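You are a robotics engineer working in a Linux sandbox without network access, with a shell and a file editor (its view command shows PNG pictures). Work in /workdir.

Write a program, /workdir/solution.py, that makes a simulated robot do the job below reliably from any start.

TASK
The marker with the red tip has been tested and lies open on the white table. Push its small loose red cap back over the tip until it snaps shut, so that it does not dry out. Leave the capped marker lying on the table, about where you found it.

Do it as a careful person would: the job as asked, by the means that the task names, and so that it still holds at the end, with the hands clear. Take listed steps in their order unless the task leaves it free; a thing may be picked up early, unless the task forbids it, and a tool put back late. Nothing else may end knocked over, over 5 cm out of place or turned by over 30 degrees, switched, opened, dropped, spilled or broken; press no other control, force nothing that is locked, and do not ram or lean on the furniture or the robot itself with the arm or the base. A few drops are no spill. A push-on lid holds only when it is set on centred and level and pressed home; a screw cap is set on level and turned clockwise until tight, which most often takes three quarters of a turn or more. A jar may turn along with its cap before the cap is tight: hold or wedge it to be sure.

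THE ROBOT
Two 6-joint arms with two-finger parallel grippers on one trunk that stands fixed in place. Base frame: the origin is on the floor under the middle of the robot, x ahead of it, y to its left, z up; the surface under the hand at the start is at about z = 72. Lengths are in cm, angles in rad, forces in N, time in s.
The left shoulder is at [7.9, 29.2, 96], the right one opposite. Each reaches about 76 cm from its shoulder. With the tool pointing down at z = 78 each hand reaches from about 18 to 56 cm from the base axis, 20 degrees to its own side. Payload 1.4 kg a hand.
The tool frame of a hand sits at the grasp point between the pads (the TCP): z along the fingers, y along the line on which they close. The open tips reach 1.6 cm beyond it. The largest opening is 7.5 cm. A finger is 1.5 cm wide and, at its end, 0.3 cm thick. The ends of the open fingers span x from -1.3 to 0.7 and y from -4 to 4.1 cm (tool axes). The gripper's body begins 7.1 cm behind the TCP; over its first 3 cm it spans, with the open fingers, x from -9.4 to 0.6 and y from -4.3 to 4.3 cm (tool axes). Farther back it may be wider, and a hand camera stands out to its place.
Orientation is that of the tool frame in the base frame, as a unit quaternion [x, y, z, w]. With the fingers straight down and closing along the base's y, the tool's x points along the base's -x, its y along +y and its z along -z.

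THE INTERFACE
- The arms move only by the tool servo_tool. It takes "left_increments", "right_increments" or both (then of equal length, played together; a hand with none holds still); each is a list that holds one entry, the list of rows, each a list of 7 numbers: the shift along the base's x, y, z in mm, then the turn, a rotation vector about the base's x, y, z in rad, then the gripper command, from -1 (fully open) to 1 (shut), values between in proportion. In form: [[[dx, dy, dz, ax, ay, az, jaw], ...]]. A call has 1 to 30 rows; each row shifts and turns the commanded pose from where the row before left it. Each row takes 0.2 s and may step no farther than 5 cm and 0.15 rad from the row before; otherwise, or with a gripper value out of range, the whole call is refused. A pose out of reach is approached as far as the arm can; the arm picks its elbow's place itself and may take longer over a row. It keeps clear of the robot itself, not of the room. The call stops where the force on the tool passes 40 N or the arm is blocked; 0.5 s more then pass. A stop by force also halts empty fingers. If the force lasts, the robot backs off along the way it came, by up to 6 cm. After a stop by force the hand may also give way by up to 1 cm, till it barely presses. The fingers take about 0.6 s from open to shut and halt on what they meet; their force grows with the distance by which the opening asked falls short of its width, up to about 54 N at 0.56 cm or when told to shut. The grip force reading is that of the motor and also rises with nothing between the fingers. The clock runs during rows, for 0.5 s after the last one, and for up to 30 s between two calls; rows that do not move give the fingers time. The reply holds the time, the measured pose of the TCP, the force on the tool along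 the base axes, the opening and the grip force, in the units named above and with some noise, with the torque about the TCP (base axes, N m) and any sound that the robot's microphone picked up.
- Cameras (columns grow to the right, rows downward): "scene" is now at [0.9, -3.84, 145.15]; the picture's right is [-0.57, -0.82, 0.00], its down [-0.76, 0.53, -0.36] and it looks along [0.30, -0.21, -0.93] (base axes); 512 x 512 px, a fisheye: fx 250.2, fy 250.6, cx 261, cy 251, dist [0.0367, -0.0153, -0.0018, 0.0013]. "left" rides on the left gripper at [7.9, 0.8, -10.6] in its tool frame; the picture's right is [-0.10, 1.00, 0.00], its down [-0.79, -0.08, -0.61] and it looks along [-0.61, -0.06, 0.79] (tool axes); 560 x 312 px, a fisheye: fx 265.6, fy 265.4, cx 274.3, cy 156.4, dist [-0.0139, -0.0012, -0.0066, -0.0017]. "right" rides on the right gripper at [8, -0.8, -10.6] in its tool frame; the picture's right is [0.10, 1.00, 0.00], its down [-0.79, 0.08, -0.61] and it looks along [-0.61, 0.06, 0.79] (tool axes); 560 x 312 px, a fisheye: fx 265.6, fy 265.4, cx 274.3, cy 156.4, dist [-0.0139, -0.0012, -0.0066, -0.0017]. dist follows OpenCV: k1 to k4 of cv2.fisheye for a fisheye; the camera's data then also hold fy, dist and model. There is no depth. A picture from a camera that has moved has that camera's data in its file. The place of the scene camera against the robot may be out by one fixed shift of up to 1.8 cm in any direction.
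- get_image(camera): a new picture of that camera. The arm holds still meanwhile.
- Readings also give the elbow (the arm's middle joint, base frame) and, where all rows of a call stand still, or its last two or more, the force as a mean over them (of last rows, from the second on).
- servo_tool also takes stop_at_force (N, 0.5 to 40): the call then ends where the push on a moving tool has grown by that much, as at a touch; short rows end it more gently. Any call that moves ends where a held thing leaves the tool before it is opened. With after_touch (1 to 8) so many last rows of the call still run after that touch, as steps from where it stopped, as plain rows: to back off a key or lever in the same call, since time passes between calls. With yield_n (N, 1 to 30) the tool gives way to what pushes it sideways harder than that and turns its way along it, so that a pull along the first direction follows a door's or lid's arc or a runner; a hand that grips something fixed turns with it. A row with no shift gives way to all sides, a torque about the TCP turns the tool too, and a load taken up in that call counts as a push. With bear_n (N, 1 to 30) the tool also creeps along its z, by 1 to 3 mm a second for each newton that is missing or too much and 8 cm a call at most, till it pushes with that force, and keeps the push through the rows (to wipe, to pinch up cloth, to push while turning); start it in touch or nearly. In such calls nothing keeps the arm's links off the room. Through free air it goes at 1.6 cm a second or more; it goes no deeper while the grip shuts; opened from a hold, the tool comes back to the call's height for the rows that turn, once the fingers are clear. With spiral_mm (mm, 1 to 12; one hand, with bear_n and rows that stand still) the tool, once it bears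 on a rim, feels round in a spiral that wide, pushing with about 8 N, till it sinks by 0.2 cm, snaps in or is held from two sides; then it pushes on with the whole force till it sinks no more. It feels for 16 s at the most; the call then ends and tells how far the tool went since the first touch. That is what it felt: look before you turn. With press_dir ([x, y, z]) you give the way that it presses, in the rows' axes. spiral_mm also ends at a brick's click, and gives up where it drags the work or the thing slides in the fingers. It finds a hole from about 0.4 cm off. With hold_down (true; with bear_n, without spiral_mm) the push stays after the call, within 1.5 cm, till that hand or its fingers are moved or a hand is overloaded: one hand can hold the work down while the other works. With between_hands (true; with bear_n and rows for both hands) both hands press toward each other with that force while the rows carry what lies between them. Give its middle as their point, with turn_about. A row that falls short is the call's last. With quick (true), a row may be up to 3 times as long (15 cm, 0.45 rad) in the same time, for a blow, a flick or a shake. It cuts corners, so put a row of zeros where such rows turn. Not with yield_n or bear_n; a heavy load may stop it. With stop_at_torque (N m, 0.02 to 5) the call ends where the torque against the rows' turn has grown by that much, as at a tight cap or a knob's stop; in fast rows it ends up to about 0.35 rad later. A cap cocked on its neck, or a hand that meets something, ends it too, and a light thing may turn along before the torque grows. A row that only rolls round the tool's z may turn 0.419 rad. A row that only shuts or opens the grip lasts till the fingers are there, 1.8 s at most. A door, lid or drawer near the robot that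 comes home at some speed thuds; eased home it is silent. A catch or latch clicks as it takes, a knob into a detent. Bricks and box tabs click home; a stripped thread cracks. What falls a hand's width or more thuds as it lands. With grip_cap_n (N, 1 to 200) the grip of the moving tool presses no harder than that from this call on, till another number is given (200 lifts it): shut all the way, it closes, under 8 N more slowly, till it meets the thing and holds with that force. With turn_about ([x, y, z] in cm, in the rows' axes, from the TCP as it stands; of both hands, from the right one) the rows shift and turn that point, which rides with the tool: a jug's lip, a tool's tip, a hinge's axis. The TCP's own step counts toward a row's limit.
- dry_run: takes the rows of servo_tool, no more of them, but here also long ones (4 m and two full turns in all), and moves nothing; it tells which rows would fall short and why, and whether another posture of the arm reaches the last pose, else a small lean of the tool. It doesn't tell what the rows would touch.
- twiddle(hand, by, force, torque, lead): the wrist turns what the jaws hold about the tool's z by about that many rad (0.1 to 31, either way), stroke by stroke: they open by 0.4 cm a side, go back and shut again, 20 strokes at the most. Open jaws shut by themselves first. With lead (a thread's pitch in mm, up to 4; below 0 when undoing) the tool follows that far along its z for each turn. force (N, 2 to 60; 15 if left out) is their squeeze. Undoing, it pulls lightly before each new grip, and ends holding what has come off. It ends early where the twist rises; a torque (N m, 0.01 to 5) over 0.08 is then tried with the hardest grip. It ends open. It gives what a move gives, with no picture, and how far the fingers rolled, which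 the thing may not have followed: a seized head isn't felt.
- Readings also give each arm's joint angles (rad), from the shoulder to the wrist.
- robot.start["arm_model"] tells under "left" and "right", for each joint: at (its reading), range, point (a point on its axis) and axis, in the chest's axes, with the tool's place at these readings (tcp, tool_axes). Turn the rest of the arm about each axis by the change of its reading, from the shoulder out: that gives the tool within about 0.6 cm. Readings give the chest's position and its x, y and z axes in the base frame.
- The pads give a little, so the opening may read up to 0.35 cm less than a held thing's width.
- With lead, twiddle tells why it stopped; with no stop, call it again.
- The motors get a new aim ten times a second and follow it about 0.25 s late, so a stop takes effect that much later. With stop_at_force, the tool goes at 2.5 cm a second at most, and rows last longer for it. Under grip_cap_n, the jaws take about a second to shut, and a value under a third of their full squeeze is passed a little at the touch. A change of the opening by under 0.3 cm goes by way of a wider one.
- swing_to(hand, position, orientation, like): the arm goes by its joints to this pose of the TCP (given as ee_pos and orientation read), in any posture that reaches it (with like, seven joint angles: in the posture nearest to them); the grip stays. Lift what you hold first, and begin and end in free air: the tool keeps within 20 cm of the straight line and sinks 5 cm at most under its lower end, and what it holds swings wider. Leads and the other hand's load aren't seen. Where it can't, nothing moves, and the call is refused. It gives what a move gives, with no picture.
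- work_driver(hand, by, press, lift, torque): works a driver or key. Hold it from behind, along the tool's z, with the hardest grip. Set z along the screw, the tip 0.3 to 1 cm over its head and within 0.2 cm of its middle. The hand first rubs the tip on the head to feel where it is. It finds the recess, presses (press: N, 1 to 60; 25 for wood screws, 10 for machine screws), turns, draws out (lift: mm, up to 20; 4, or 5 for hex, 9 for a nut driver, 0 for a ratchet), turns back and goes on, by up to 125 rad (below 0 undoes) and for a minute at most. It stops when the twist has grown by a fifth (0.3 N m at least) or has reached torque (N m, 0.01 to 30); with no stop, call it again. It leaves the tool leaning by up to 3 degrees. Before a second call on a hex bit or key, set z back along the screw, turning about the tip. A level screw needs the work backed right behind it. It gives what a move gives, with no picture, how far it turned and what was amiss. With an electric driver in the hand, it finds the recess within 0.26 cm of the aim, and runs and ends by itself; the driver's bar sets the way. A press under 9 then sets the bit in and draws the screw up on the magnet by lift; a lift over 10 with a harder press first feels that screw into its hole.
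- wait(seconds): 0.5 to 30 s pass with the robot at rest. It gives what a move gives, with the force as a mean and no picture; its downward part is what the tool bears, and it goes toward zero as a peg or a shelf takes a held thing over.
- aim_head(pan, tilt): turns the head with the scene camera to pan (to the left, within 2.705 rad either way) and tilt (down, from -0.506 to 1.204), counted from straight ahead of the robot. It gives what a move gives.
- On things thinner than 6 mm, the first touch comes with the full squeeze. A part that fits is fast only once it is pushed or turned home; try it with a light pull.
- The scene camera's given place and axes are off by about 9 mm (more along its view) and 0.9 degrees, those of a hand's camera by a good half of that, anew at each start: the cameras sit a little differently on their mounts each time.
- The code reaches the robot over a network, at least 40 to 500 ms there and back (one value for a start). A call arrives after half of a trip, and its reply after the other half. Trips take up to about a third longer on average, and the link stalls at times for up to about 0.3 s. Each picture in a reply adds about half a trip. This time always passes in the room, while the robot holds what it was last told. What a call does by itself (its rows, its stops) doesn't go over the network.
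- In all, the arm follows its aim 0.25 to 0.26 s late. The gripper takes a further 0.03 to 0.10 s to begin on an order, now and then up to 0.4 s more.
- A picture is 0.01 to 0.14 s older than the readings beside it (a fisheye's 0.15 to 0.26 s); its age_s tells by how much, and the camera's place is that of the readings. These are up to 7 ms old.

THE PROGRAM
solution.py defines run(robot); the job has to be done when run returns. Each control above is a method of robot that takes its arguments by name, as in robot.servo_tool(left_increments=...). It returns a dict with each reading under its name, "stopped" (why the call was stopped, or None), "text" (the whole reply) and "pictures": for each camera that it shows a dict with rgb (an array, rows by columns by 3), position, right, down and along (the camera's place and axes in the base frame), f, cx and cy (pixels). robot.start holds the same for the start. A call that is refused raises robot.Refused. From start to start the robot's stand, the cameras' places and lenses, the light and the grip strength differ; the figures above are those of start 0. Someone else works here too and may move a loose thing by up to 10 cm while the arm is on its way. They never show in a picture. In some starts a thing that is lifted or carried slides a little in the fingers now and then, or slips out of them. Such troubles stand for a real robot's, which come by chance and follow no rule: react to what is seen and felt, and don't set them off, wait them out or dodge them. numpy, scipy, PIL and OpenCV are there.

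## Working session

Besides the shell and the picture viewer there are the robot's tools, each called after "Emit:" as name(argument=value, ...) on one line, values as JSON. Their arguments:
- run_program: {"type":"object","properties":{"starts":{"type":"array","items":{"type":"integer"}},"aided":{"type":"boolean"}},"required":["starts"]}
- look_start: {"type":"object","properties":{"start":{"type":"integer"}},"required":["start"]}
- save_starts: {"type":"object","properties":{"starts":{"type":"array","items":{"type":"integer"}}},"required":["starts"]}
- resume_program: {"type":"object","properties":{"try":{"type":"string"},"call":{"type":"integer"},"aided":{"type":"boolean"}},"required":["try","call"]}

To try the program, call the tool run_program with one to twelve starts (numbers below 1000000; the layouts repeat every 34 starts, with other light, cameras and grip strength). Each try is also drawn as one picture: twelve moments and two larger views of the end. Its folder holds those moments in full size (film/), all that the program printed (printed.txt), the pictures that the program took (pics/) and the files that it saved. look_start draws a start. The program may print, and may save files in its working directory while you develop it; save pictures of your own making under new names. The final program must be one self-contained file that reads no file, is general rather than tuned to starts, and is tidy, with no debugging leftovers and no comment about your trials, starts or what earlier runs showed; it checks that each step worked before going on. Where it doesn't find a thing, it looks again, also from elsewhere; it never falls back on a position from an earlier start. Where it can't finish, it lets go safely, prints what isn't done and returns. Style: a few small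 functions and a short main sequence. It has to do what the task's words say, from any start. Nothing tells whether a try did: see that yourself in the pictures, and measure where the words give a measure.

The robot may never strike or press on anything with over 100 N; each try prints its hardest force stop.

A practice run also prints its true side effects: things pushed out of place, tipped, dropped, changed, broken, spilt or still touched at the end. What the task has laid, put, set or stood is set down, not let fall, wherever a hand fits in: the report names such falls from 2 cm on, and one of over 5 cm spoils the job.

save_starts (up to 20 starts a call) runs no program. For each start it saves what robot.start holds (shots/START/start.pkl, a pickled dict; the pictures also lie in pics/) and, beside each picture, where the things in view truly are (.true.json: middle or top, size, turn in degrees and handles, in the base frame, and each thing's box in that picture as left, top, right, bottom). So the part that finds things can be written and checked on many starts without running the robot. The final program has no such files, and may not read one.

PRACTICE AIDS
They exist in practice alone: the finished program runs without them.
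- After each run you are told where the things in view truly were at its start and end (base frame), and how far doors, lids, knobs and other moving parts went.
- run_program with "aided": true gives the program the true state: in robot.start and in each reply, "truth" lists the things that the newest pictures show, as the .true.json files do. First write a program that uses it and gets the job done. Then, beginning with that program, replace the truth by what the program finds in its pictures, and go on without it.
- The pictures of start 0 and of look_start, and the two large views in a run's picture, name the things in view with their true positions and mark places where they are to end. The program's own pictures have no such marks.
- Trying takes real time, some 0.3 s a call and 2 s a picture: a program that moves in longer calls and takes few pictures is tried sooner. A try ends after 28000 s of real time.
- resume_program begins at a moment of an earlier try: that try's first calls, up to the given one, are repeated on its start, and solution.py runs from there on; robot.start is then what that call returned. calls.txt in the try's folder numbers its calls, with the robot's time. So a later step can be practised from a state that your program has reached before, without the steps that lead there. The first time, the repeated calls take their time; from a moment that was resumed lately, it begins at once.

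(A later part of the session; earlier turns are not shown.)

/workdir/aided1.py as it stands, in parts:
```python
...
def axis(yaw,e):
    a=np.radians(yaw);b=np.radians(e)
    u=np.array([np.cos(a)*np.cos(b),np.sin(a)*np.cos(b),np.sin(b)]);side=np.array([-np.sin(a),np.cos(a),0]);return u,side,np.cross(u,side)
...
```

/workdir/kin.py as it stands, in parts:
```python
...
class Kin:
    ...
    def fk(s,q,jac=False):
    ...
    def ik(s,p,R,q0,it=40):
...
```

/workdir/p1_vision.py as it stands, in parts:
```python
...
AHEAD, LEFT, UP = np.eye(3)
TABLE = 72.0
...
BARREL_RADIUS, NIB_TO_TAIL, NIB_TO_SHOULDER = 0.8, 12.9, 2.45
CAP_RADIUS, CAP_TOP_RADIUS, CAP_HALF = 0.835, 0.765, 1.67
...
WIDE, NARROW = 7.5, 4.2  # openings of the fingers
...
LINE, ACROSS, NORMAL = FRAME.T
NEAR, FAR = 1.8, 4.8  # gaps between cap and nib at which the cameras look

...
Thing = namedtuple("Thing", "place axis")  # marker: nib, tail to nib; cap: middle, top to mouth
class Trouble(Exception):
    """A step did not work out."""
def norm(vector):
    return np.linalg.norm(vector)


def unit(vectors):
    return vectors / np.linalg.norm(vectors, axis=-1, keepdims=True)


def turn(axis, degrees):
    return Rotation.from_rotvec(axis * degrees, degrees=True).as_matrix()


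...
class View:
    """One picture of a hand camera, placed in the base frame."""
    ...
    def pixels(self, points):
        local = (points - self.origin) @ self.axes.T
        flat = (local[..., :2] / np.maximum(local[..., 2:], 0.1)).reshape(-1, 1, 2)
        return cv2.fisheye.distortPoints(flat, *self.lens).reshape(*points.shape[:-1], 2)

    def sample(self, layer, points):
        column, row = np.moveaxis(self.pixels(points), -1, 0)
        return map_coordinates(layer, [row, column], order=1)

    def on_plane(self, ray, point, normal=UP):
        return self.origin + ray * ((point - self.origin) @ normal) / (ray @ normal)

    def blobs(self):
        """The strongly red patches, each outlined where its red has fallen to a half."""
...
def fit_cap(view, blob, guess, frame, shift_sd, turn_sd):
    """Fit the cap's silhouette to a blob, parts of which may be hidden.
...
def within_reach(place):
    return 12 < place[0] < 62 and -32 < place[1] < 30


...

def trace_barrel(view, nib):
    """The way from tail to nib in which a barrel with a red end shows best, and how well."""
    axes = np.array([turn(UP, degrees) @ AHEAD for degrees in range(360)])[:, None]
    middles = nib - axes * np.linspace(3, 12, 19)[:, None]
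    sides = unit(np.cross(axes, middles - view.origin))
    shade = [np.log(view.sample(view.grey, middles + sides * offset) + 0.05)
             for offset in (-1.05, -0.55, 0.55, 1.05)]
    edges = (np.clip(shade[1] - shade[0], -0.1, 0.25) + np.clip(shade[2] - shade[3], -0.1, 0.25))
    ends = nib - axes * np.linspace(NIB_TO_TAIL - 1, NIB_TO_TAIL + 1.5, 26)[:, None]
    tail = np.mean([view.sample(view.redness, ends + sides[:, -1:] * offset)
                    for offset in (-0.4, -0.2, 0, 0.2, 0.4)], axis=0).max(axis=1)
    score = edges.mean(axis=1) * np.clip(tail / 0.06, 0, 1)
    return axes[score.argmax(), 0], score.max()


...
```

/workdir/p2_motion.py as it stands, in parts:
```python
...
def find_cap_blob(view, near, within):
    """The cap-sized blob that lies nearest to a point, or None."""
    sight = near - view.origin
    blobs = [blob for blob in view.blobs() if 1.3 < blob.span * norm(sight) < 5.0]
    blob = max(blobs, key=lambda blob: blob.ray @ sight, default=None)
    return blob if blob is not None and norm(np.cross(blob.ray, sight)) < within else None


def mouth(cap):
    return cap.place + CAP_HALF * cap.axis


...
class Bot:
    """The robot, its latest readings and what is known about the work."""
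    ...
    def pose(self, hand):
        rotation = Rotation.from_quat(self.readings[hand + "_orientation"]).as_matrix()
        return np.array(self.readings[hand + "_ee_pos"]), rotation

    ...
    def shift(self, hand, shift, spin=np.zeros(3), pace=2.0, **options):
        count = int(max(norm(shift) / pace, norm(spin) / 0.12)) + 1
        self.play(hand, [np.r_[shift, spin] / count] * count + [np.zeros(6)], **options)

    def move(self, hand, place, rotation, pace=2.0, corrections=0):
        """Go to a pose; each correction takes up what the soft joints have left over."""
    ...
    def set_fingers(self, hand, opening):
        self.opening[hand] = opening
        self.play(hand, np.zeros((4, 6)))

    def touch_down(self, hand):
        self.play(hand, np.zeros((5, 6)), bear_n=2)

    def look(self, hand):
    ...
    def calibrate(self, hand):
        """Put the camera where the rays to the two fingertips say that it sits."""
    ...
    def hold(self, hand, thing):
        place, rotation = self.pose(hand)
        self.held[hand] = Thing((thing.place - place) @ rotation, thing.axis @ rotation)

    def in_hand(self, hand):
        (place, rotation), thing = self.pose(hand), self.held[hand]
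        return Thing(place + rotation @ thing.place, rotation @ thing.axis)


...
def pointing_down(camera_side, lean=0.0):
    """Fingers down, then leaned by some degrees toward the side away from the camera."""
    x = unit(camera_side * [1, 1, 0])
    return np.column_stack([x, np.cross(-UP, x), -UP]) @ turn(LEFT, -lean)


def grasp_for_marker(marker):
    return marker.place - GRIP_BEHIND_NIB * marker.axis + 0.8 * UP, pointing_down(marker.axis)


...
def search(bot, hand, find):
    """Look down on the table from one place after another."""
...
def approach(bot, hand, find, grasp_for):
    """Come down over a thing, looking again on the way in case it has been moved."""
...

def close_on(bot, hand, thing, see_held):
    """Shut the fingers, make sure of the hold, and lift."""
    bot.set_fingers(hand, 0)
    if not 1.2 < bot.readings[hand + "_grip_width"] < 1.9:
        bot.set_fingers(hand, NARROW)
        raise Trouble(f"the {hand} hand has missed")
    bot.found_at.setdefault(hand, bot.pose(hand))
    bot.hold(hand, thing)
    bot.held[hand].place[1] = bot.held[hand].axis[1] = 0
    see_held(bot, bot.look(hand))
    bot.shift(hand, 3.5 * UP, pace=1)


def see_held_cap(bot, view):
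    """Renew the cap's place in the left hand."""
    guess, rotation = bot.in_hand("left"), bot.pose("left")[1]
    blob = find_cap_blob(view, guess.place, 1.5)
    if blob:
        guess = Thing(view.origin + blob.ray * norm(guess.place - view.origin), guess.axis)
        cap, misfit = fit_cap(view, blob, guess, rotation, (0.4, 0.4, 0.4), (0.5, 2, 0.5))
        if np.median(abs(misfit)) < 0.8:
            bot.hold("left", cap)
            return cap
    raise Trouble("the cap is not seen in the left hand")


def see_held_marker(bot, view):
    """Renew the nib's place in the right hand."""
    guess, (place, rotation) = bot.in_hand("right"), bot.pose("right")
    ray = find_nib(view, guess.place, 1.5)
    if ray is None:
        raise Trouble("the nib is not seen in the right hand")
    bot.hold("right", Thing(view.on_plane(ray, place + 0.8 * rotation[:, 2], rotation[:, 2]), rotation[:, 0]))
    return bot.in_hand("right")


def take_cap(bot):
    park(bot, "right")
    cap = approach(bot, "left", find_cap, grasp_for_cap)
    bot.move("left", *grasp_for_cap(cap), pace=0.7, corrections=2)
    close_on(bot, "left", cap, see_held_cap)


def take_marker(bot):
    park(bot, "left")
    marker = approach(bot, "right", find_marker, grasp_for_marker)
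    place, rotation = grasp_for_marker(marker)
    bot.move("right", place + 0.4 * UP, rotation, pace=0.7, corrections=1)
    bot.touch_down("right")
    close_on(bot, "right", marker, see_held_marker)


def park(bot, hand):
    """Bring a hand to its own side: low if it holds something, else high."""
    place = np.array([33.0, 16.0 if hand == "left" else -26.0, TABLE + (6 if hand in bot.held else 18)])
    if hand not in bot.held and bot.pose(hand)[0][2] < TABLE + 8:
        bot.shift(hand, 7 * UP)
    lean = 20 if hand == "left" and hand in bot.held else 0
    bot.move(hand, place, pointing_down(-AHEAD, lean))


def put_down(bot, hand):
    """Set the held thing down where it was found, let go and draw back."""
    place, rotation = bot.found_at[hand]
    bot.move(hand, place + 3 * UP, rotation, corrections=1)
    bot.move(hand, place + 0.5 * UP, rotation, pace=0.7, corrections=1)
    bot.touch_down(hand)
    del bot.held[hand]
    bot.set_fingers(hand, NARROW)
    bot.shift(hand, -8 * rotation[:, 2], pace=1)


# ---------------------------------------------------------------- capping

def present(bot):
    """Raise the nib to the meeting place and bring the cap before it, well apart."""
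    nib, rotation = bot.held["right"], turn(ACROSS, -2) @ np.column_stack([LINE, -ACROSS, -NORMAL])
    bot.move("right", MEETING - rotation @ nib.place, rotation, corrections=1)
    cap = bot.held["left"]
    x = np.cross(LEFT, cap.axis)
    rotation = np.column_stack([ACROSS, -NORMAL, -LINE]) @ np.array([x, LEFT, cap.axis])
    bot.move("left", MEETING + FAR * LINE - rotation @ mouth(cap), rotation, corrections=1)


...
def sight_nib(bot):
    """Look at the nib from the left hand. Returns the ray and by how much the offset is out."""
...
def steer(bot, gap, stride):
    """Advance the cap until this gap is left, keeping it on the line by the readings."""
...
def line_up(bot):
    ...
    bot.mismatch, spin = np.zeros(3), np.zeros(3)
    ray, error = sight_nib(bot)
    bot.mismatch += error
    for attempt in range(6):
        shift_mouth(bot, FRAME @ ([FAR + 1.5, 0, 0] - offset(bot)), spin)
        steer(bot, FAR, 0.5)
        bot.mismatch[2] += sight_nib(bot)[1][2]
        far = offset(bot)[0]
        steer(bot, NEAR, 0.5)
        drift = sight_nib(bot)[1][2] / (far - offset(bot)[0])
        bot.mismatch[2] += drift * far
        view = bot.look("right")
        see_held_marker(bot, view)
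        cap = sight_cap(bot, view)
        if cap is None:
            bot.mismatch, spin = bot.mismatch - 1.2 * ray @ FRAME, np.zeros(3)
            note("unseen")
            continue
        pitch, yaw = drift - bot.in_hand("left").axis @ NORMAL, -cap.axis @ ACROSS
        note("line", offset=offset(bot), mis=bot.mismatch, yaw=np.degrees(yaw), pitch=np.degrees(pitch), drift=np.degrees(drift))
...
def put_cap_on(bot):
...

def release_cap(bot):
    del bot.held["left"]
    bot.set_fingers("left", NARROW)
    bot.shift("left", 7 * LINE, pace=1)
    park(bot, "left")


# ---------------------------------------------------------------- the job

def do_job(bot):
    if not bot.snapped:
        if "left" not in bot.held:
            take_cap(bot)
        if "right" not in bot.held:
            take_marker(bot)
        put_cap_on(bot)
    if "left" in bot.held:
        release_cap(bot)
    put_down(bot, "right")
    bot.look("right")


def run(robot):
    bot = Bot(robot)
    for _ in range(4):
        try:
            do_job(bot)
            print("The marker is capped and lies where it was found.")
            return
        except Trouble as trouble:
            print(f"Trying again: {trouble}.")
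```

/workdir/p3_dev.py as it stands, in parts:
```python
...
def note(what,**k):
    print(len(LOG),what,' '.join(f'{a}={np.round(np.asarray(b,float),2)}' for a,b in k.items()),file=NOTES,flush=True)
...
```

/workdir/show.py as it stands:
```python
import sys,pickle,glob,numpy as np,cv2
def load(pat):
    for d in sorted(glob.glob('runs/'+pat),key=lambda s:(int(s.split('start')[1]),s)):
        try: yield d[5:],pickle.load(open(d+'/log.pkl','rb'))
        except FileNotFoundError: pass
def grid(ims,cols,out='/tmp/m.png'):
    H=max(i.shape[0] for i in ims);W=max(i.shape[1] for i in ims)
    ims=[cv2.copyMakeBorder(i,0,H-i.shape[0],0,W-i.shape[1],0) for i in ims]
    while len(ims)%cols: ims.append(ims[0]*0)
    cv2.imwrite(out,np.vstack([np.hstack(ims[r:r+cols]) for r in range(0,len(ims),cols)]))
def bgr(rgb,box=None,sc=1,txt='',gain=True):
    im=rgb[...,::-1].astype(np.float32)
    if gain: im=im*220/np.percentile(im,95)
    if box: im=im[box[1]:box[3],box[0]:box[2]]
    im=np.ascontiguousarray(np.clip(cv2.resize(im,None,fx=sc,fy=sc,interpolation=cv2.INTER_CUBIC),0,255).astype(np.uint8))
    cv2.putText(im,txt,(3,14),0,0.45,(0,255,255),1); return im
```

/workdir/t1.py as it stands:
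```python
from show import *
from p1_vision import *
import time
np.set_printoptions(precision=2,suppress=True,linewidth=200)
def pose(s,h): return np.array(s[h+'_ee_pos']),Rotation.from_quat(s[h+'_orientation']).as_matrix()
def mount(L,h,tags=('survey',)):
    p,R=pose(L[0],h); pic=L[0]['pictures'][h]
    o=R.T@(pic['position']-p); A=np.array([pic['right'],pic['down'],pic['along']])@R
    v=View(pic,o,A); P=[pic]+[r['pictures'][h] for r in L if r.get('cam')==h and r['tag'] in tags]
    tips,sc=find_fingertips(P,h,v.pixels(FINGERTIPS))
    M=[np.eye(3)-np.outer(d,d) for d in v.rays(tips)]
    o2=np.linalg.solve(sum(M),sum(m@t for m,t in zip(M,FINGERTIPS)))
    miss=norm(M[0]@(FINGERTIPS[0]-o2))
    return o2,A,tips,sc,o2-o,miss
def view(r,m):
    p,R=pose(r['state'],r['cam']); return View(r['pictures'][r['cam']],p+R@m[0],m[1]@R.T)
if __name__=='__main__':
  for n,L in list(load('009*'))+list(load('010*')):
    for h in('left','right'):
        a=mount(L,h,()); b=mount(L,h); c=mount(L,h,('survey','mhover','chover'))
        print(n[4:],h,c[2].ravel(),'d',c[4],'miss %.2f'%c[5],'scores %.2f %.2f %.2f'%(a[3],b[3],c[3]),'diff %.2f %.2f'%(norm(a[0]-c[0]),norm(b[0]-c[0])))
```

View /tmp/m.png

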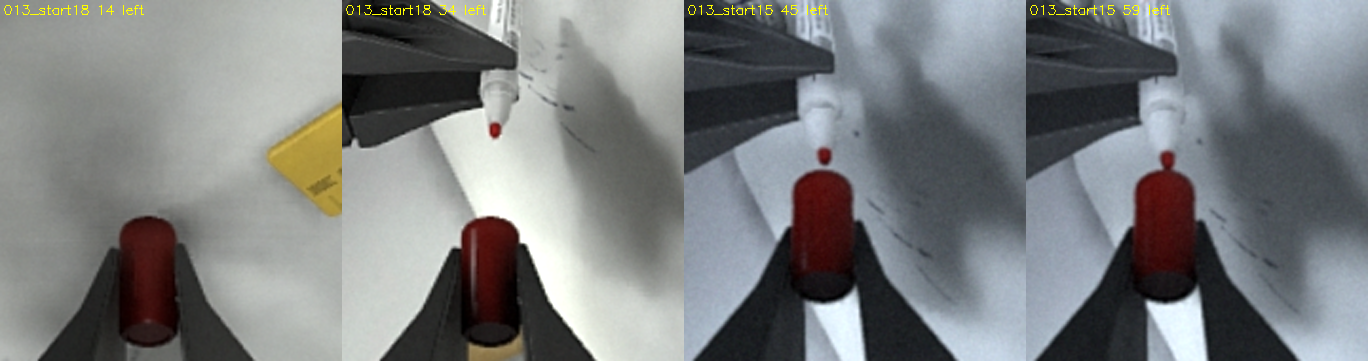

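```bash
cd /workdir && cat > rp.py <<'E'
"""replay a logged run through the current code (as far as calls agree), with hooks"""
import sys,pickle,numpy as np,cv2
from show import *
src=open('p1_vision.py').read()+open('p2_motion.py').read()
G={}; exec(compile(src,'sol','exec'),G); globals().update({k:v for k,v in G.items() if not k.startswith('__')})
G['note']=lambda *a,**k:None
class End(BaseException): pass
class Fake:
    Refused=ValueError
    def __init__(s,L): s.L=L; s.i=0; s.start=L[0]
    def nxt(s,key):
        s.i+=1
        if s.i>=len(s.L) or key not in s.L[s.i]: raise End
        return s.L[s.i]
    def servo_tool(s,**k): return s.nxt('call')
    def get_image(s,camera): return s.nxt('cam')
def draw(r,v,blob,cap,sc=3,txt='',half=50):
    c=v.pixels(v.origin+blob.ray*10); x0,y0=int(c[0])-half,max(int(c[1])-half,0)
    im=bgr(r['pictures'][r['cam']]['rgb'],(x0,y0,x0+2*half,y0+2*half),sc,txt)
    f=lambda P:((v.pixels(P)-[x0,y0]+.5)*sc-.5).round().astype(int)
    for p in f(v.origin+blob.outline*10): cv2.circle(im,tuple(map(int,p)),1,(0,255,0),-1)
    if cap:
        a=unit(np.cross(cap.axis,[.3,.5,.8]));b=np.cross(cap.axis,a);t=np.linspace(0,6.283,40)[:,None]
        P=np.vstack([cap.place+s*CAP_HALF*cap.axis+(CAP_RADIUS if s>0 else CAP_TOP_RADIUS)*(a*np.cos(t)+b*np.sin(t)) for s in(-1,1)])
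        cv2.polylines(im,[cv2.convexHull(f(P).astype(np.int32))],True,(255,255,0),1)
    return im
E
cat > t5.py <<'E'
from rp import *
ims=[]; fc=G['fit_cap']; 
for n,L in load(sys.argv[1]):
    F=Fake(L); seen=[]
    def hook(view,blob,guess,*a):
        cap,mis=fc(view,blob,guess,*a); r=L[F.i]
        if r['tag'].endswith(('close_on','sight_nib')) and r['cam']=='left':
            s=r['state']; Q=Rotation.from_quat(s['left_orientation']).as_matrix(); m=(mouth(cap)-s['left_ee_pos'])@Q; ax=cap.axis@Q
            seen.append((F.i+1,m.round(2).tolist(),round(np.degrees(np.arctan2(ax[0],ax[2])),1),round(np.median(abs(mis)),2)))
            if len(seen)<3: ims.append(draw(r,view,blob,cap,2.2,f'{n[4:]} {F.i+1} {np.median(abs(mis)):.2f}'))
        return cap,mis
    G['fit_cap']=hook
    try: G['run'](F)
    except End: pass
    print(n,*[f"{s[1]} {s[2]} {s[3]} |" for s in seen[:2]+seen[-1:]])
grid(ims,6)
E
python t5.py '013_*' | grep -v "^T"
```

```text
013_start0 [1.0, -0.06, 2.6] 21.6 0.32 | [1.08, -0.08, 3.02] 20.8 0.61 | [1.01, -0.08, 3.18] 21.1 0.56 |
013_start6 [0.98, -0.04, 2.6] 19.7 0.26 | [1.21, -0.06, 3.18] 20.5 0.51 | [1.28, -0.05, 3.21] 23.1 0.55 |
013_start15 [1.06, -0.02, 2.56] 16.7 0.22 | [1.02, -0.03, 2.59] 15.8 0.29 | [1.01, -0.03, 2.65] 18.0 0.5 |
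013_start16 [1.03, 0.02, 2.46] 13.2 0.2 | [1.04, 0.03, 2.45] 13.5 0.33 | [0.96, 0.01, 2.54] 10.9 0.26 |
013_start17 [1.09, -0.05, 2.53] 18.2 0.22 | [1.18, -0.02, 2.28] 17.4 0.28 | [1.1, -0.03, 2.38] 13.4 0.3 |
013_start18 [0.35, -0.03, 2.61] 19.6 0.33 | [0.42, -0.01, 2.49] 20.3 1.35 | [0.37, -0.02, 2.58] 20.1 1.54 |
013_start19 [1.19, -0.23, 2.61] 21.9 0.33 | [0.89, -0.25, 3.14] 21.7 0.36 | [1.29, -0.22, 3.59] 23.2 0.35 |
013_start20 [0.99, -0.03, 2.62] 20.5 0.3 | [1.05, -0.06, 3.07] 20.4 0.59 | [0.85, -0.07, 2.9] 21.9 0.34 |
```

View /tmp/m.png

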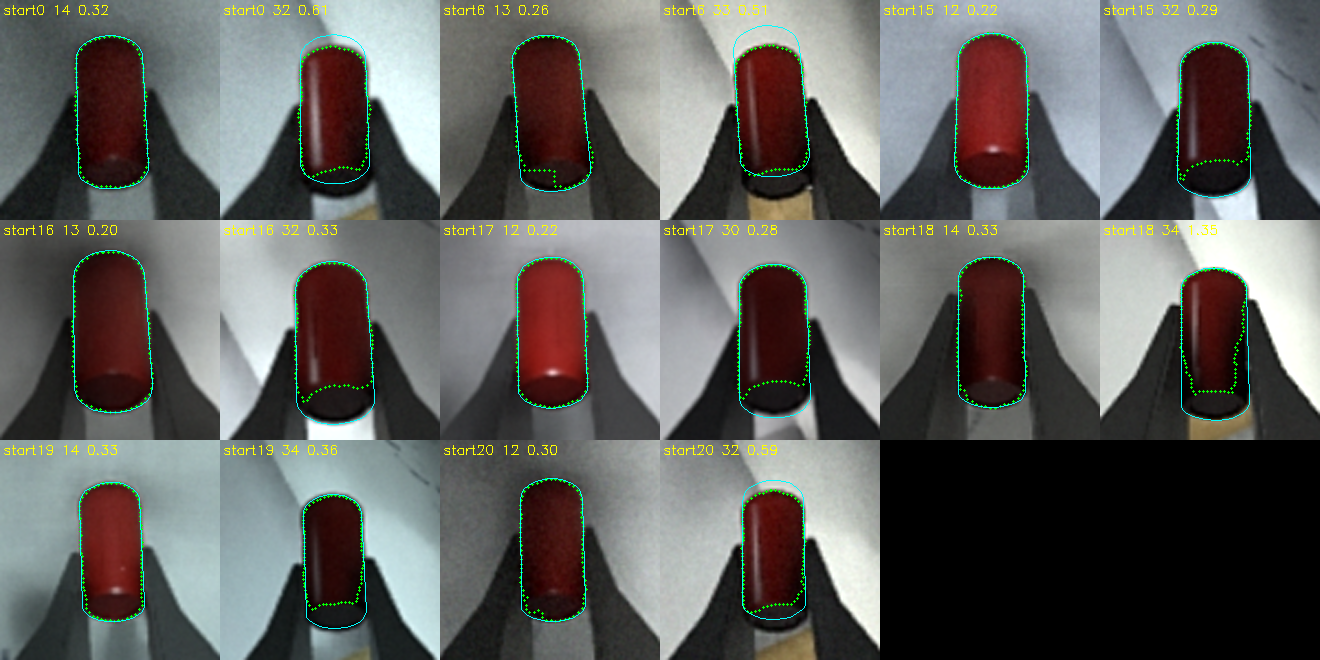

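```bash
cd /workdir && cat kin.py && python - <<'E'
import pickle
s=pickle.load(open('shots/0/start.pkl','rb'))
for h in('left','right'):
    m=s['arm_model'][h]
    print(h,m if not isinstance(m,dict) else {k:(v if k!='joints' else [j['range'] for j in v]) for k,v in m.items()})
E
```

```text
import numpy as np
from scipy.spatial.transform import Rotation as Rot
J=[0,1,3,4,5,6]
class Kin:
    def __init__(s,start,h):
        m=start['arm_model'][h]; C=np.array(start['chest axes']).T; c=np.array(start['chest position'])
        s.at=np.array(m['at'])[J]; s.rng=np.array(m['range'])[J]
        s.pt=np.array(m['point'])[J]@C.T+c; s.ax=np.array(m['axis'])[J]@C.T; s.ax/=np.linalg.norm(s.ax,axis=1)[:,None]
        s.tcp=C@m['tcp']+c; s.R=Rot.from_matrix(C@np.array(m['tool_axes']).T).as_matrix()
    def fk(s,q,jac=False):
        R=np.eye(3);t=np.zeros(3);A=[];P=[]
        for a,p,d in zip(s.ax,s.pt,q-s.at):
            A.append(R@a);P.append(R@p+t)
            r=Rot.from_rotvec(a*d).as_matrix(); t=t+R@(p-r@p); R=R@r
        x=R@s.tcp+t
        if jac:
            A=np.array(A);P=np.array(P)
            return x,R@s.R,np.vstack([np.cross(A,x-P).T,A.T]),P
        return x,R@s.R
    def ik(s,p,R,q0,it=40):
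        q=np.array(q0,float);W=np.array([1,1,1,20,20,20.])
        for i in range(it):
            x,r,Jm,_=s.fk(q,True)
            e=np.r_[p-x,Rot.from_matrix(R@r.T).as_rotvec()]*W
            if np.linalg.norm(e)<1e-3:break
            Jm=Jm*W[:,None]
            d=np.linalg.solve(Jm.T@Jm+0.3*np.eye(6),Jm.T@e)
            q=np.clip(q+d/max(1,abs(d).max()/0.3),s.rng[:,0],s.rng[:,1])
        return q,np.linalg.norm(e)
left {'at': [0.38327, 0.38467, 0.0, 1.50325, 1.2624, 1.57743, 0.38293], 'range': [[-2.58309, 3.01942], [-1.53589, 2.05949], [0.0, 0.0], [0.03491, 3.05433], [-1.53589, 1.53589], [0.03491, 3.10669], [-2.05949, 2.05949]], 'point': [[6.0, 30.0, -4.09], [7.85, 29.25, 0.0], [7.85, 29.25, 0.0], [17.04, 25.55, 24.47], [40.37, 16.14, 22.53], [43.97, 14.69, 15.09], [40.29, 16.2, 11.6]], 'axis': [[0.0, 0.0, -1.0], [0.3739, 0.9275, 0.0], [0.0, 0.0, 0.0], [0.3739, 0.9275, 0.0], [0.3739, 0.9275, 0.0], [0.9274, -0.3739, -0.0088], [0.0057, -0.0094, 0.9999]], 'slides': [False, False, False, False, False, False, False], 'tcp': [35.81, 16.33, -1.47], 'tool_axes': [[-1.0, 0.0003, 0.0057], [0.0004, 1.0, 0.0094], [-0.0057, 0.0094, -0.9999]]}
right {'at': [0.28728, 0.24051, 0.0, 1.52996, 1.36764, 1.56172, 0.28641], 'range': [[-2.58309, 3.01942], [-1.53589, 2.05949], [0.0, 0.0], [0.03491, 3.05433], [-1.53589, 1.53589], [0.03491, 3.10669], [-2.05949, 2.05949]], 'point': [[6.0, -30.0, -4.09], [7.92, -29.43, 0.0], [7.92, -29.43, 0.0], [13.95, -27.65, 25.64], [38.12, -20.51, 26.67], [41.93, -19.38, 19.28], [38.14, -20.47, 15.74]], 'axis': [[0.0, 0.0, 1.0], [-0.2834, 0.959, 0.0], [0.0, 0.0, 0.0], [-0.2834, 0.959, 0.0], [-0.2834, 0.959, 0.0], [-0.959, -0.2834, -0.0035], [0.0008, 0.0097, -1.0]], 'slides': [False, False, False, False, False, False, False], 'tcp': [33.76, -20.34, 2.63], 'tool_axes':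 [[-1.0, -0.0009, -0.0008], [-0.0009, 1.0, 0.0097], [0.0008, 0.0097, -1.0]]}
```

```bash
cd /workdir && python - <<'E'
s=open('p2_motion.py').read()
a=s.index('def see_held_cap(bot, view):'); b=s.index('def see_held_marker(bot, view):')
s=s[:a]+'''def see_held_cap(bot, view):
    """Renew the cap's place in the left hand by its mouth end; the other may lie in shadow."""
    guess = bot.in_hand("left")
    blob = find_cap_blob(view, guess.place, 2.0)
    if blob:
        along = blob.outline @ guess.axis
        front = blob._replace(outline=blob.outline[along > np.percentile(along, 55)])
        guess = Thing(guess.place - 0.5 * unit(guess.axis - blob.ray * (blob.ray @ guess.axis)), guess.axis)
        frame = np.column_stack([blob.ray, *np.linalg.svd(blob.ray[None])[2][1:]])
        cap, misfit = fit_cap(view, front, guess, frame, (0.05, 2, 2), (0.2, 0.2, 0.2))
        if np.median(abs(misfit)) < 1.0:
            bot.hold("left", cap)
            return cap
    raise Trouble("the cap is not seen in the left hand")


'''+s[b:]
open('p2_motion.py','w').write(s)
E
python t5.py '013_*' | grep -v "^T"
```

```text
013_start0 [1.08, -0.04, 2.41] 22.1 0.25 | [1.06, -0.06, 2.41] 22.1 0.16 | [1.06, -0.06, 2.41] 22.1 0.16 |
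013_start6 [1.03, -0.03, 2.49] 20.1 0.16 | [1.02, -0.03, 2.47] 20.1 0.19 | [1.02, -0.03, 2.47] 20.1 0.19 |
013_start15 [1.31, 0.0, 2.83] 17.5 0.39 | [1.02, -0.04, 2.64] 17.5 0.21 | [1.03, -0.03, 2.61] 17.5 0.22 |
013_start16 [1.27, 0.02, 2.95] 15.3 0.45 | [0.94, 0.02, 2.7] 15.3 0.15 | [0.97, -0.0, 2.6] 15.3 0.21 |
013_start17 [1.06, -0.06, 2.64] 20.1 0.27 | [1.07, -0.05, 2.6] 20.1 0.25 | [1.07, -0.05, 2.6] 20.1 0.25 |
013_start18 [0.48, -0.0, 2.37] 19.4 0.25 | [0.48, -0.0, 2.36] 19.4 0.17 | [0.48, -0.0, 2.36] 19.4 0.17 |
013_start19 [1.24, -0.22, 2.48] 21.0 0.12 | [1.19, -0.21, 2.48] 21.0 0.43 | [1.19, -0.21, 2.48] 21.0 0.43 |
013_start20 [1.03, -0.02, 2.54] 19.4 0.19 | [1.02, -0.03, 2.52] 19.4 0.2 | [1.02, -0.03, 2.52] 19.4 0.2 |
```

View /tmp/m.png

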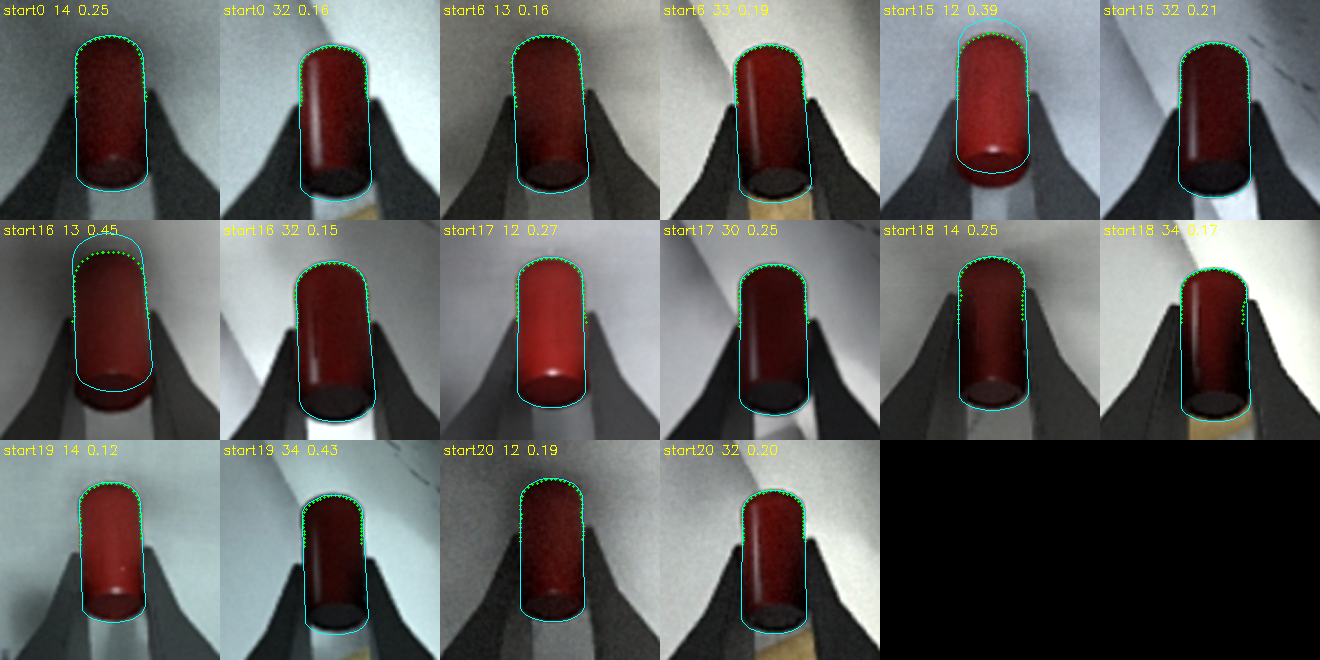

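```bash
cd /workdir && cat > k5.py <<'E'
from rp import *
from kin import Kin
np.set_printoptions(linewidth=200,suppress=True,precision=2)
s=pickle.load(open('shots/0/start.pkl','rb'))
KL,KR=Kin(s,'left'),Kin(s,'right')
def best(K,p,R):
    out=[]
    for q0 in ([.4,.6,2.5,-1.1,1.1,1.2],[.4,.6,1.8,.6,1.5,0],[.4,.6,2,-.5,2.5,-1.2],[.4,.6,2,-1,.5,1.2]):
        q,e=K.ik(p,R,q0); out.append((round(e,2),-round(min((q-K.rng[:,0]).min(),(K.rng[:,1]-q).min()),2),q))
    return min(out,key=lambda o:o[:2])
for M,yaw,el in (((38,-4,80.3),105,25),((42,-6,80.3),105,25),((42,-6,80.3),90,25),((44,-8,80.3),90,20),((38,-4,80.3),120,25)):
    M=np.array(M);F=Rotation.from_euler("ZY",[yaw,-el],degrees=True).as_matrix();Li,Ac,No=F.T
    R=np.column_stack([Li,-Ac,-No]); e,m,q=best(KR,M-R@[4,0,.8],R); print(M,yaw,el,'right',e,m,q)
    for roll in (1,-1):
      for th in (20,40,58):
        ax=np.array([np.sin(np.radians(th)),0,np.cos(np.radians(th))]);x=np.cross(LEFT,ax)
        R=np.column_stack([roll*Ac,-roll*No,-Li])@np.array([x,LEFT,ax])
        o=[]
        for g in(7,-3):
            e,m,q=best(KL,M+g*Li-R@(2.77*ax),R); o.append(f'{e} {m} {q} wrist {KL.fk(q,True)[3][3].round()}')
        print('   ',roll,th,*o)
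E
python k5.py
```

```text
[38.  -4.  80.3] 105 25 right 0.0 -0.44 [0.31 0.68 1.85 0.59 1.14 1.62]
    1 20 0.0 -0.38 [ 0.42  0.47  2.67 -1.12  1.11  1.2 ] wrist [24. 22. 95.] 0.0 -0.39 [ 0.64  0.77  2.38 -1.15  1.31  1.29] wrist [27. 14. 90.]
    1 40 0.0 -0.09 [ 0.63  0.54  2.81 -1.45  1.63  1.3 ] wrist [19. 20. 93.] 0.0 -0.18 [ 0.81  0.8   2.46 -1.35  1.81  1.36] wrist [23. 13. 89.]
    1 58 2.51 -0.0 [ 0.85  0.65  2.8  -1.54  2.15  1.35] wrist [17. 18. 92.] 0.0 -0.11 [ 0.98  0.88  2.41 -1.42  2.27  1.39] wrist [20. 10. 88.]
    -1 20 7.61 -0.0 [ 0.36  0.41  2.45 -0.22  0.47 -2.06] wrist [30. 21. 98.] 0.89 -0.0 [ 0.57  0.73  2.24 -0.61  0.6  -2.06] wrist [31. 14. 93.]
    -1 40 25.93 -0.0 [ 0.31  0.62  1.92  1.05  0.37 -2.06] wrist [ 40.  19. 101.] 15.55 -0.0 [ 0.49  0.85  1.79  0.48  0.33 -2.06] wrist [40. 12. 95.]
    -1 58 12.27 -0.0 [0.29 1.12 1.28 1.54 0.57 2.06] wrist [51. 16. 94.] 24.49 -0.0 [ 0.47  1.68  0.3   1.54  0.2  -2.06] wrist [53.  6. 89.]
[42.  -6.  80.3] 105 25 right 0.0 -0.52 [0.23 0.78 1.65 0.72 1.13 1.54]
    1 20 0.0 -0.54 [ 0.43  0.54  2.49 -1.    1.12  1.2 ] wrist [28. 20. 95.] 0.0 -0.53 [ 0.62  0.82  2.18 -1.    1.29  1.29] wrist [31. 12. 91.]
    1 40 0.0 -0.24 [ 0.6   0.57  2.63 -1.3   1.61  1.29] wrist [23. 18. 93.] 0.0 -0.33 [ 0.77  0.84  2.28 -1.21  1.77  1.35] wrist [26. 10. 89.]
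    1 58 0.0 -0.07 [ 0.79  0.66  2.63 -1.46  2.09  1.33] wrist [20. 16. 92.] 0.0 -0.24 [ 0.92  0.91  2.24 -1.3   2.21  1.37] wrist [23.  7. 88.]
    -1 20 7.08 -0.0 [ 0.37  0.52  2.26 -0.16  0.48 -2.06] wrist [33. 19. 98.] 1.2 -0.0 [ 0.56  0.81  2.02 -0.46  0.59 -2.06] wrist [35. 12. 93.]
    -1 40 25.14 -0.0 [ 0.33  0.75  1.69  1.11  0.36 -2.06] wrist [ 44.  17. 101.] 15.73 -0.0 [ 0.49  0.97  1.52  0.63  0.33 -2.06] wrist [44. 10. 95.]
    -1 58 18.91 -0.0 [0.31 1.32 0.78 1.54 0.57 2.06] wrist [55. 14. 95.] 21.74 -0.0 [ 0.47  1.58  0.43  1.54  0.19 -2.06] wrist [53.  6. 91.]
[42.  -6.  80.3] 90 25 right 0.0 -0.22 [0.25 0.64 1.92 0.47 1.15 1.84]
    1 20 0.0 -0.76 [ 0.33  0.62  2.23 -0.69  0.8   0.98] wrist [35. 20. 96.] 0.0 -0.71 [ 0.54  0.85  2.04 -0.83  0.98  1.12] wrist [35. 13. 91.]
    1 40 0.0 -0.38 [ 0.43  0.61  2.47 -1.15  1.2   1.15] wrist [28. 20. 94.] 0.0 -0.35 [ 0.66  0.85  2.23 -1.18  1.41  1.23] wrist [29. 12. 89.]
    1 58 0.0 -0.07 [ 0.58  0.68  2.58 -1.46  1.63  1.21] wrist [24. 18. 91.] 0.0 -0.14 [ 0.8   0.92  2.28 -1.39  1.85  1.26] wrist [25. 10. 87.]
    -1 20 20.43 -0.0 [0.28 0.77 1.77 0.82 0.42 2.06] wrist [44. 19. 98.] 12.42 -0.0 [ 0.51  0.88  1.72  0.25  0.43 -2.06] wrist [41. 10. 95.]
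    -1 40 15.72 -0.0 [0.3  1.25 0.86 1.54 0.59 2.06] wrist [55. 15. 97.] 16.68 -0.0 [0.47 1.44 0.65 1.54 0.46 2.06] wrist [53.  6. 93.]
    -1 58 26.19 -0.0 [0.34 1.53 0.1  1.54 0.82 2.06] wrist [ 56.  12. 102.] 23.29 -0.0 [0.5  1.46 0.51 1.45 0.68 2.06] wrist [53.  5. 95.]
[44.  -8.  80.3] 90 20 right 0.0 -0.26 [0.21 0.67 1.8  0.59 1.23 1.79]
    1 20 0.0 -0.7 [ 0.34  0.76  2.13 -0.84  0.77  1.09] wrist [36. 19. 93.] 0.0 -0.63 [ 0.55  0.96  1.92 -0.9   0.96  1.2 ] wrist [37. 11. 89.]
    1 40 0.0 -0.29 [ 0.43  0.75  2.36 -1.25  1.18  1.23] wrist [30. 19. 91.] 0.0 -0.32 [ 0.66  0.95  2.11 -1.21  1.39  1.29] wrist [31. 11. 88.]
    1 58 0.0 -0.03 [ 0.58  0.8   2.46 -1.51  1.62  1.28] wrist [26. 17. 89.] 0.0 -0.15 [ 0.79  0.99  2.15 -1.39  1.83  1.32] wrist [27.  9. 86.]
    -1 20 20.21 -0.0 [0.3  0.89 1.65 0.81 0.33 2.06] wrist [45. 18. 96.] 10.82 -0.0 [ 0.51  0.97  1.61  0.15  0.36 -2.06] wrist [42.  9. 93.]
    -1 40 21.51 -0.0 [0.31 1.54 0.26 1.54 0.54 2.06] wrist [57. 14. 97.] 20.36 -0.0 [ 0.5   2.02  0.1  -1.54  0.03  0.42] wrist [50.  6. 77.]
    -1 58 24.93 -0.0 [0.34 1.59 0.03 1.54 0.75 2.06] wrist [ 56.  12. 100.] 23.08 -0.0 [0.5  1.49 0.44 1.43 0.67 2.06] wrist [53.  4. 95.]
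[38.  -4.  80.3] 120 25 right 0.0 -0.7 [0.32 0.82 1.58 0.83 1.14 1.34]
    1 20 0.0 -0.23 [ 0.64  0.45  2.82 -1.3   1.55  1.4 ] wrist [19. 20. 95.] 0.0 -0.32 [ 0.75  0.75  2.44 -1.22  1.65  1.45] wrist [24. 13. 90.]
    1 40 0.0 -0.16 [ 0.9   0.51  2.83 -1.37  2.13  1.5 ] wrist [16. 18. 94.] 0.0 -0.3 [ 0.94  0.79  2.43 -1.24  2.17  1.52] wrist [21. 10. 90.]
    1 58 0.0 -0.29 [ 1.09  0.57  2.72 -1.25  2.62  1.61] wrist [15. 13. 93.] 0.0 -0.42 [ 1.08  0.85  2.3  -1.12  2.61  1.6 ] wrist [19.  6. 89.]
    -1 20 0.0 -0.18 [ 0.52  0.39  2.74 -0.95  0.76 -1.88] wrist [22. 21. 96.] 0.0 -0.28 [ 0.66  0.73  2.39 -1.01  0.88 -1.78] wrist [27. 14. 91.]
    -1 40 7.09 -0.0 [ 0.38  0.44  2.43 -0.15  0.36 -2.06] wrist [30. 21. 98.] 0.37 -0.0 [ 0.53  0.77  2.16 -0.51  0.45 -2.06] wrist [33. 14. 92.]
    -1 58 28.5 -0.0 [ 0.34  0.67  1.88  1.25  0.3  -2.06] wrist [ 41.  18. 100.] 19.2 -0.0 [ 0.48  0.94  1.63  0.8   0.23 -2.06] wrist [43. 11. 94.]
```

```bash
cd /workdir && python - <<'E'
s=open('p2_motion.py').read()
s=s.replace("(0.05, 2, 2), (0.2, 0.2, 0.2))","(0.3, 2, 2), (0.2, 0.2, 0.2))").replace("np.percentile(along, 55)","np.percentile(along, 60)")
s=s.replace('''        steer(bot, NEAR, 0.5)
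        drift = sight_nib(bot)[1][2] / (far - offset(bot)[0])
        bot.mismatch[2] += drift * far
''','''        steer(bot, NEAR + 0.6, 0.5)
        drift = sight_nib(bot)[1][2] / (far - offset(bot)[0])
        bot.mismatch[2] += drift * far
        steer(bot, NEAR, 0.25)
''')
s=s.replace('''def close_on(bot, hand, thing, see_held):
    """Shut the fingers, make sure of the hold, and lift."""''','''def close_on(bot, hand, thing):
    """Shut the fingers, make sure of the hold, and lift."""''')
s=s.replace('''    see_held(bot, bot.look(hand))
''','')
s=s.replace('''    close_on(bot, "left", cap, see_held_cap)
''','''    close_on(bot, "left", cap)
''')
s=s.replace('''    marker = approach(bot, "right", find_marker, grasp_for_marker)
''','''    marker = approach(bot, "right", lambda view: find_marker(view, bot.snapped), grasp_for_marker)
''')
s=s.replace('''    close_on(bot, "right", marker, see_held_marker)
''','''    close_on(bot, "right", marker)
''')
s=s.replace('''    """Raise the nib to the meeting place and bring the cap before it, well apart."""
''','''    """Raise the nib to the meeting place and bring the cap before it, well apart."""
    see_held_marker(bot, bot.look("right"))
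    see_held_cap(bot, bot.look("left"))
''')
a=s.index('def park(bot, hand):'); b=s.index('# ---------------------------------------------------------------- capping')
s=s[:a]+'''def park(bot, hand):
    """Bring a hand to its own side: low if it holds the cap, else high."""
    if hand in bot.held:
        bot.move(hand, np.array([33, 16, TABLE + 6]), pointing_down(-AHEAD, 20))
        return
    if bot.pose(hand)[0][2] < TABLE + 8:
        bot.shift(hand, 7 * UP)
    bot.move(hand, np.array([33, 16 if hand == "left" else -26, TABLE + 18]), pointing_down(-AHEAD))


def put_down(bot, hand, place, rotation):
    """Lower the held thing until it touches the table, let go and draw back."""
    bot.move(hand, place + 3 * UP, rotation, corrections=1)
    bot.move(hand, place + 0.5 * UP, rotation, pace=0.7, corrections=1)
    bot.touch_down(hand)
    del bot.held[hand]
    bot.set_fingers(hand, NARROW)
    bot.shift(hand, -8 * rotation[:, 2], pace=1)


def put_back(bot, hand):
    if hand in bot.held:
        park(bot, "left" if hand == "right" else "right")
        put_down(bot, hand, *bot.found_at[hand])


'''+s[b:]
a=s.index('def release_cap(bot):')
s=s[:a]+'''def release_cap(bot):
    del bot.held["left"]
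    bot.set_fingers("left", NARROW)
    bot.shift("left", 7 * LINE, pace=1)


def check_marker(bot):
    """Make sure that the marker lies where it was found, with its cap on."""
    marker = find_marker(bot.look("right"), True) or search(bot, "right", lambda view: find_marker(view, True))
    (place, rotation), (home, heading) = grasp_for_marker(marker), bot.found_at["right"]
    note("check", off=place - home, turn=np.degrees(np.arccos(rotation[:, 0] @ heading[:, 0])))
    if norm(place - home) > 3 or rotation[:, 0] @ heading[:, 0] < 0.95:
        raise Trouble("the marker does not lie where it was found")


# ---------------------------------------------------------------- the job

def do_job(bot):
    """Do what is still left to do. Each try at capping begins with a new grip on the marker."""
    if not bot.snapped:
        put_back(bot, "right")
        if "left" not in bot.held:
            take_cap(bot)
        take_marker(bot)
        put_cap_on(bot)
    if "left" in bot.held:
        release_cap(bot)
    if "right" not in bot.held:
        take_marker(bot)
    put_back(bot, "right")
    check_marker(bot)


def give_up(bot):
    """Lay down what the hands hold and tell what is not done."""
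    for hand in ("right", "left"):
        try:
            put_back(bot, hand)
            park(bot, hand)
        except (Trouble, bot.robot.Refused) as trouble:
            print(f"The {hand} hand could not get clear: {trouble}.")
    print("Not done:", "laying the capped marker back in its place." if bot.snapped else "capping the marker.")


def run(robot):
    bot = Bot(robot)
    for _ in range(6):
        try:
            do_job(bot)
            print("The marker is capped and lies where it was found.")
            return
        except (Trouble, robot.Refused) as trouble:
            print(f"Setback: {trouble}.")
    give_up(bot)
'''
open('p2_motion.py','w').write(s)
s=open('p1_vision.py').read()
s=s.replace("NEAR, FAR = 1.8, 4.8","NEAR, FAR = 1.8, 5.0")
a=s.index('def trace_barrel')
s=s[:a]+'''def trace_barrel(view, front, length):
    """The way from tail to front in which a barrel with a red tail shows best, and how well."""
    axes = np.array([turn(UP, degrees) @ AHEAD for degrees in range(360)])[:, None]
    middles = front - axes * np.linspace(3, length - 1, 19)[:, None]
    sides = unit(np.cross(axes, middles - view.origin))
    shade = [np.log(view.sample(view.grey, middles + sides * offset) + 0.05)
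             for offset in (-1.05, -0.55, 0.55, 1.05)]
    edges = np.clip(shade[1] - shade[0], -0.1, 0.25) + np.clip(shade[2] - shade[3], -0.1, 0.25)
    ends = front - axes * np.linspace(length - 1, length + 1.5, 26)[:, None]
    tail = np.mean([view.sample(view.redness, ends + sides[:, -1:] * offset)
                    for offset in (-0.4, -0.2, 0, 0.2, 0.4)], axis=0).max(axis=1)
    score = edges.mean(axis=1) * np.clip(tail / 0.06, 0, 1)
    return axes[score.argmax(), 0], score.max()


def find_marker(view, capped):
    """The marker on the table, open or capped, or None."""
    least, most, behind_nib = (2.4, 4.6, NIB_TO_SHOULDER - CAP_HALF) if capped else (0.25, 1.0, 0)
    found, best = None, 0.08
    for blob in view.blobs():
        front = view.on_plane(blob.ray, (TABLE + BARREL_RADIUS) * UP)
        if within_reach(front) and least < blob.span * norm(front - view.origin) < most:
            axis, score = trace_barrel(view, front, NIB_TO_TAIL - behind_nib)
            if score > best:
                found, best = Thing(front + behind_nib * axis, axis), score
    return found
'''
open('p1_vision.py','w').write(s)
E
cat p1_vision.py p2_motion.py p3_dev.py > solution.py
cat > t6.py <<'E'
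from rp import *
from t1 import mount,view
for n,L in list(load('012*'))+list(load('013*')):
    r=L[-1]
    if 'cam' not in r: continue
    b=Bot(Fake(L))
    for x in L:
        if 'cam' in x and x['cam']=='right' and x['state']['right_grip_width']>7.3 and len(b.open_pictures['right'])<6: b.open_pictures['right'].append(x['pictures']['right']); b.calibrate('right')
    b.readings=r['state']; (p,Q),(o,ax)=b.pose('right'),b.mount['right']
    v=View(r['pictures']['right'],p+Q@o,ax@Q.T); m=find_marker(v,True)
    print(n,m and (m.place.round(1),m.axis.round(2)),r['T']['c']['centre'],find_marker(v,False))
E
python t6.py
```

```text
012_start0 (array([ 24.9, -10.3,  72.8]), array([-1.  , -0.09,  0.  ])) [25.6, -10.2, 72.9] Thing(place=array([38.13, -9.03, 72.8 ]), axis=array([0.99, 0.1 , 0.  ]))
012_start1 (array([30.2, -9.4, 72.8]), array([-1.  ,  0.09,  0.  ])) [30.8, -10.2, 72.9] None
012_start2 (array([ 29.6, -15.2,  72.8]), array([-1.  ,  0.05,  0.  ])) [30.8, -15.2, 72.9] None
012_start3 (array([35. , -9.2, 72.8]), array([-1.,  0.,  0.])) [35.7, -9.9, 72.9] Thing(place=array([48.54, -9.21, 72.8 ]), axis=array([1., 0., 0.]))
012_start5 (array([30.2, -8.5, 72.8]), array([-1.,  0.,  0.])) [31.3, -9.5, 72.9] None
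012_start6 (array([ 29.4, -15.1,  72.8]), array([-0.99,  0.12,  0.  ])) [30.5, -15.3, 72.9] None
013_start0 (array([ 25.2, -10.2,  72.8]), array([-1.  , -0.07,  0.  ])) [25.9, -10.1, 72.9] Thing(place=array([38.46, -8.97, 72.8 ]), axis=array([0.99, 0.1 , 0.  ]))
013_start6 (array([ 29.7, -15.1,  72.8]), array([-0.99,  0.12,  0.  ])) [30.8, -15.3, 72.9] None
013_start15 (array([35.4, -8.3, 72.8]), array([-1.  , -0.07,  0.  ])) [36.1, -9.3, 72.9] None
013_start16 (array([24.9, -8.3, 72.8]), array([-1.  ,  0.03,  0.  ])) [25.9, -9.5, 72.9] Thing(place=array([38.29, -8.91, 72.8 ]), axis=array([ 1.  , -0.07,  0.  ]))
013_start17 (array([30. , -8.6, 72.8]), array([-1.  ,  0.05,  0.  ])) [30.7, -9.7, 72.9] Thing(place=array([43.66, -8.92, 72.8 ]), axis=array([ 1.  , -0.02,  0.  ]))
013_start19 (array([35.2, -9.7, 72.8]), array([-1.  ,  0.09,  0.  ])) [35.9, -9.9, 72.9] None
013_start20 (array([25.1, -9. , 72.8]), array([-1.  ,  0.02,  0.  ])) [25.8, -10.1, 72.9] Thing(place=array([38.48, -8.75, 72.8 ]), axis=array([1.  , 0.05, 0.  ]))
```

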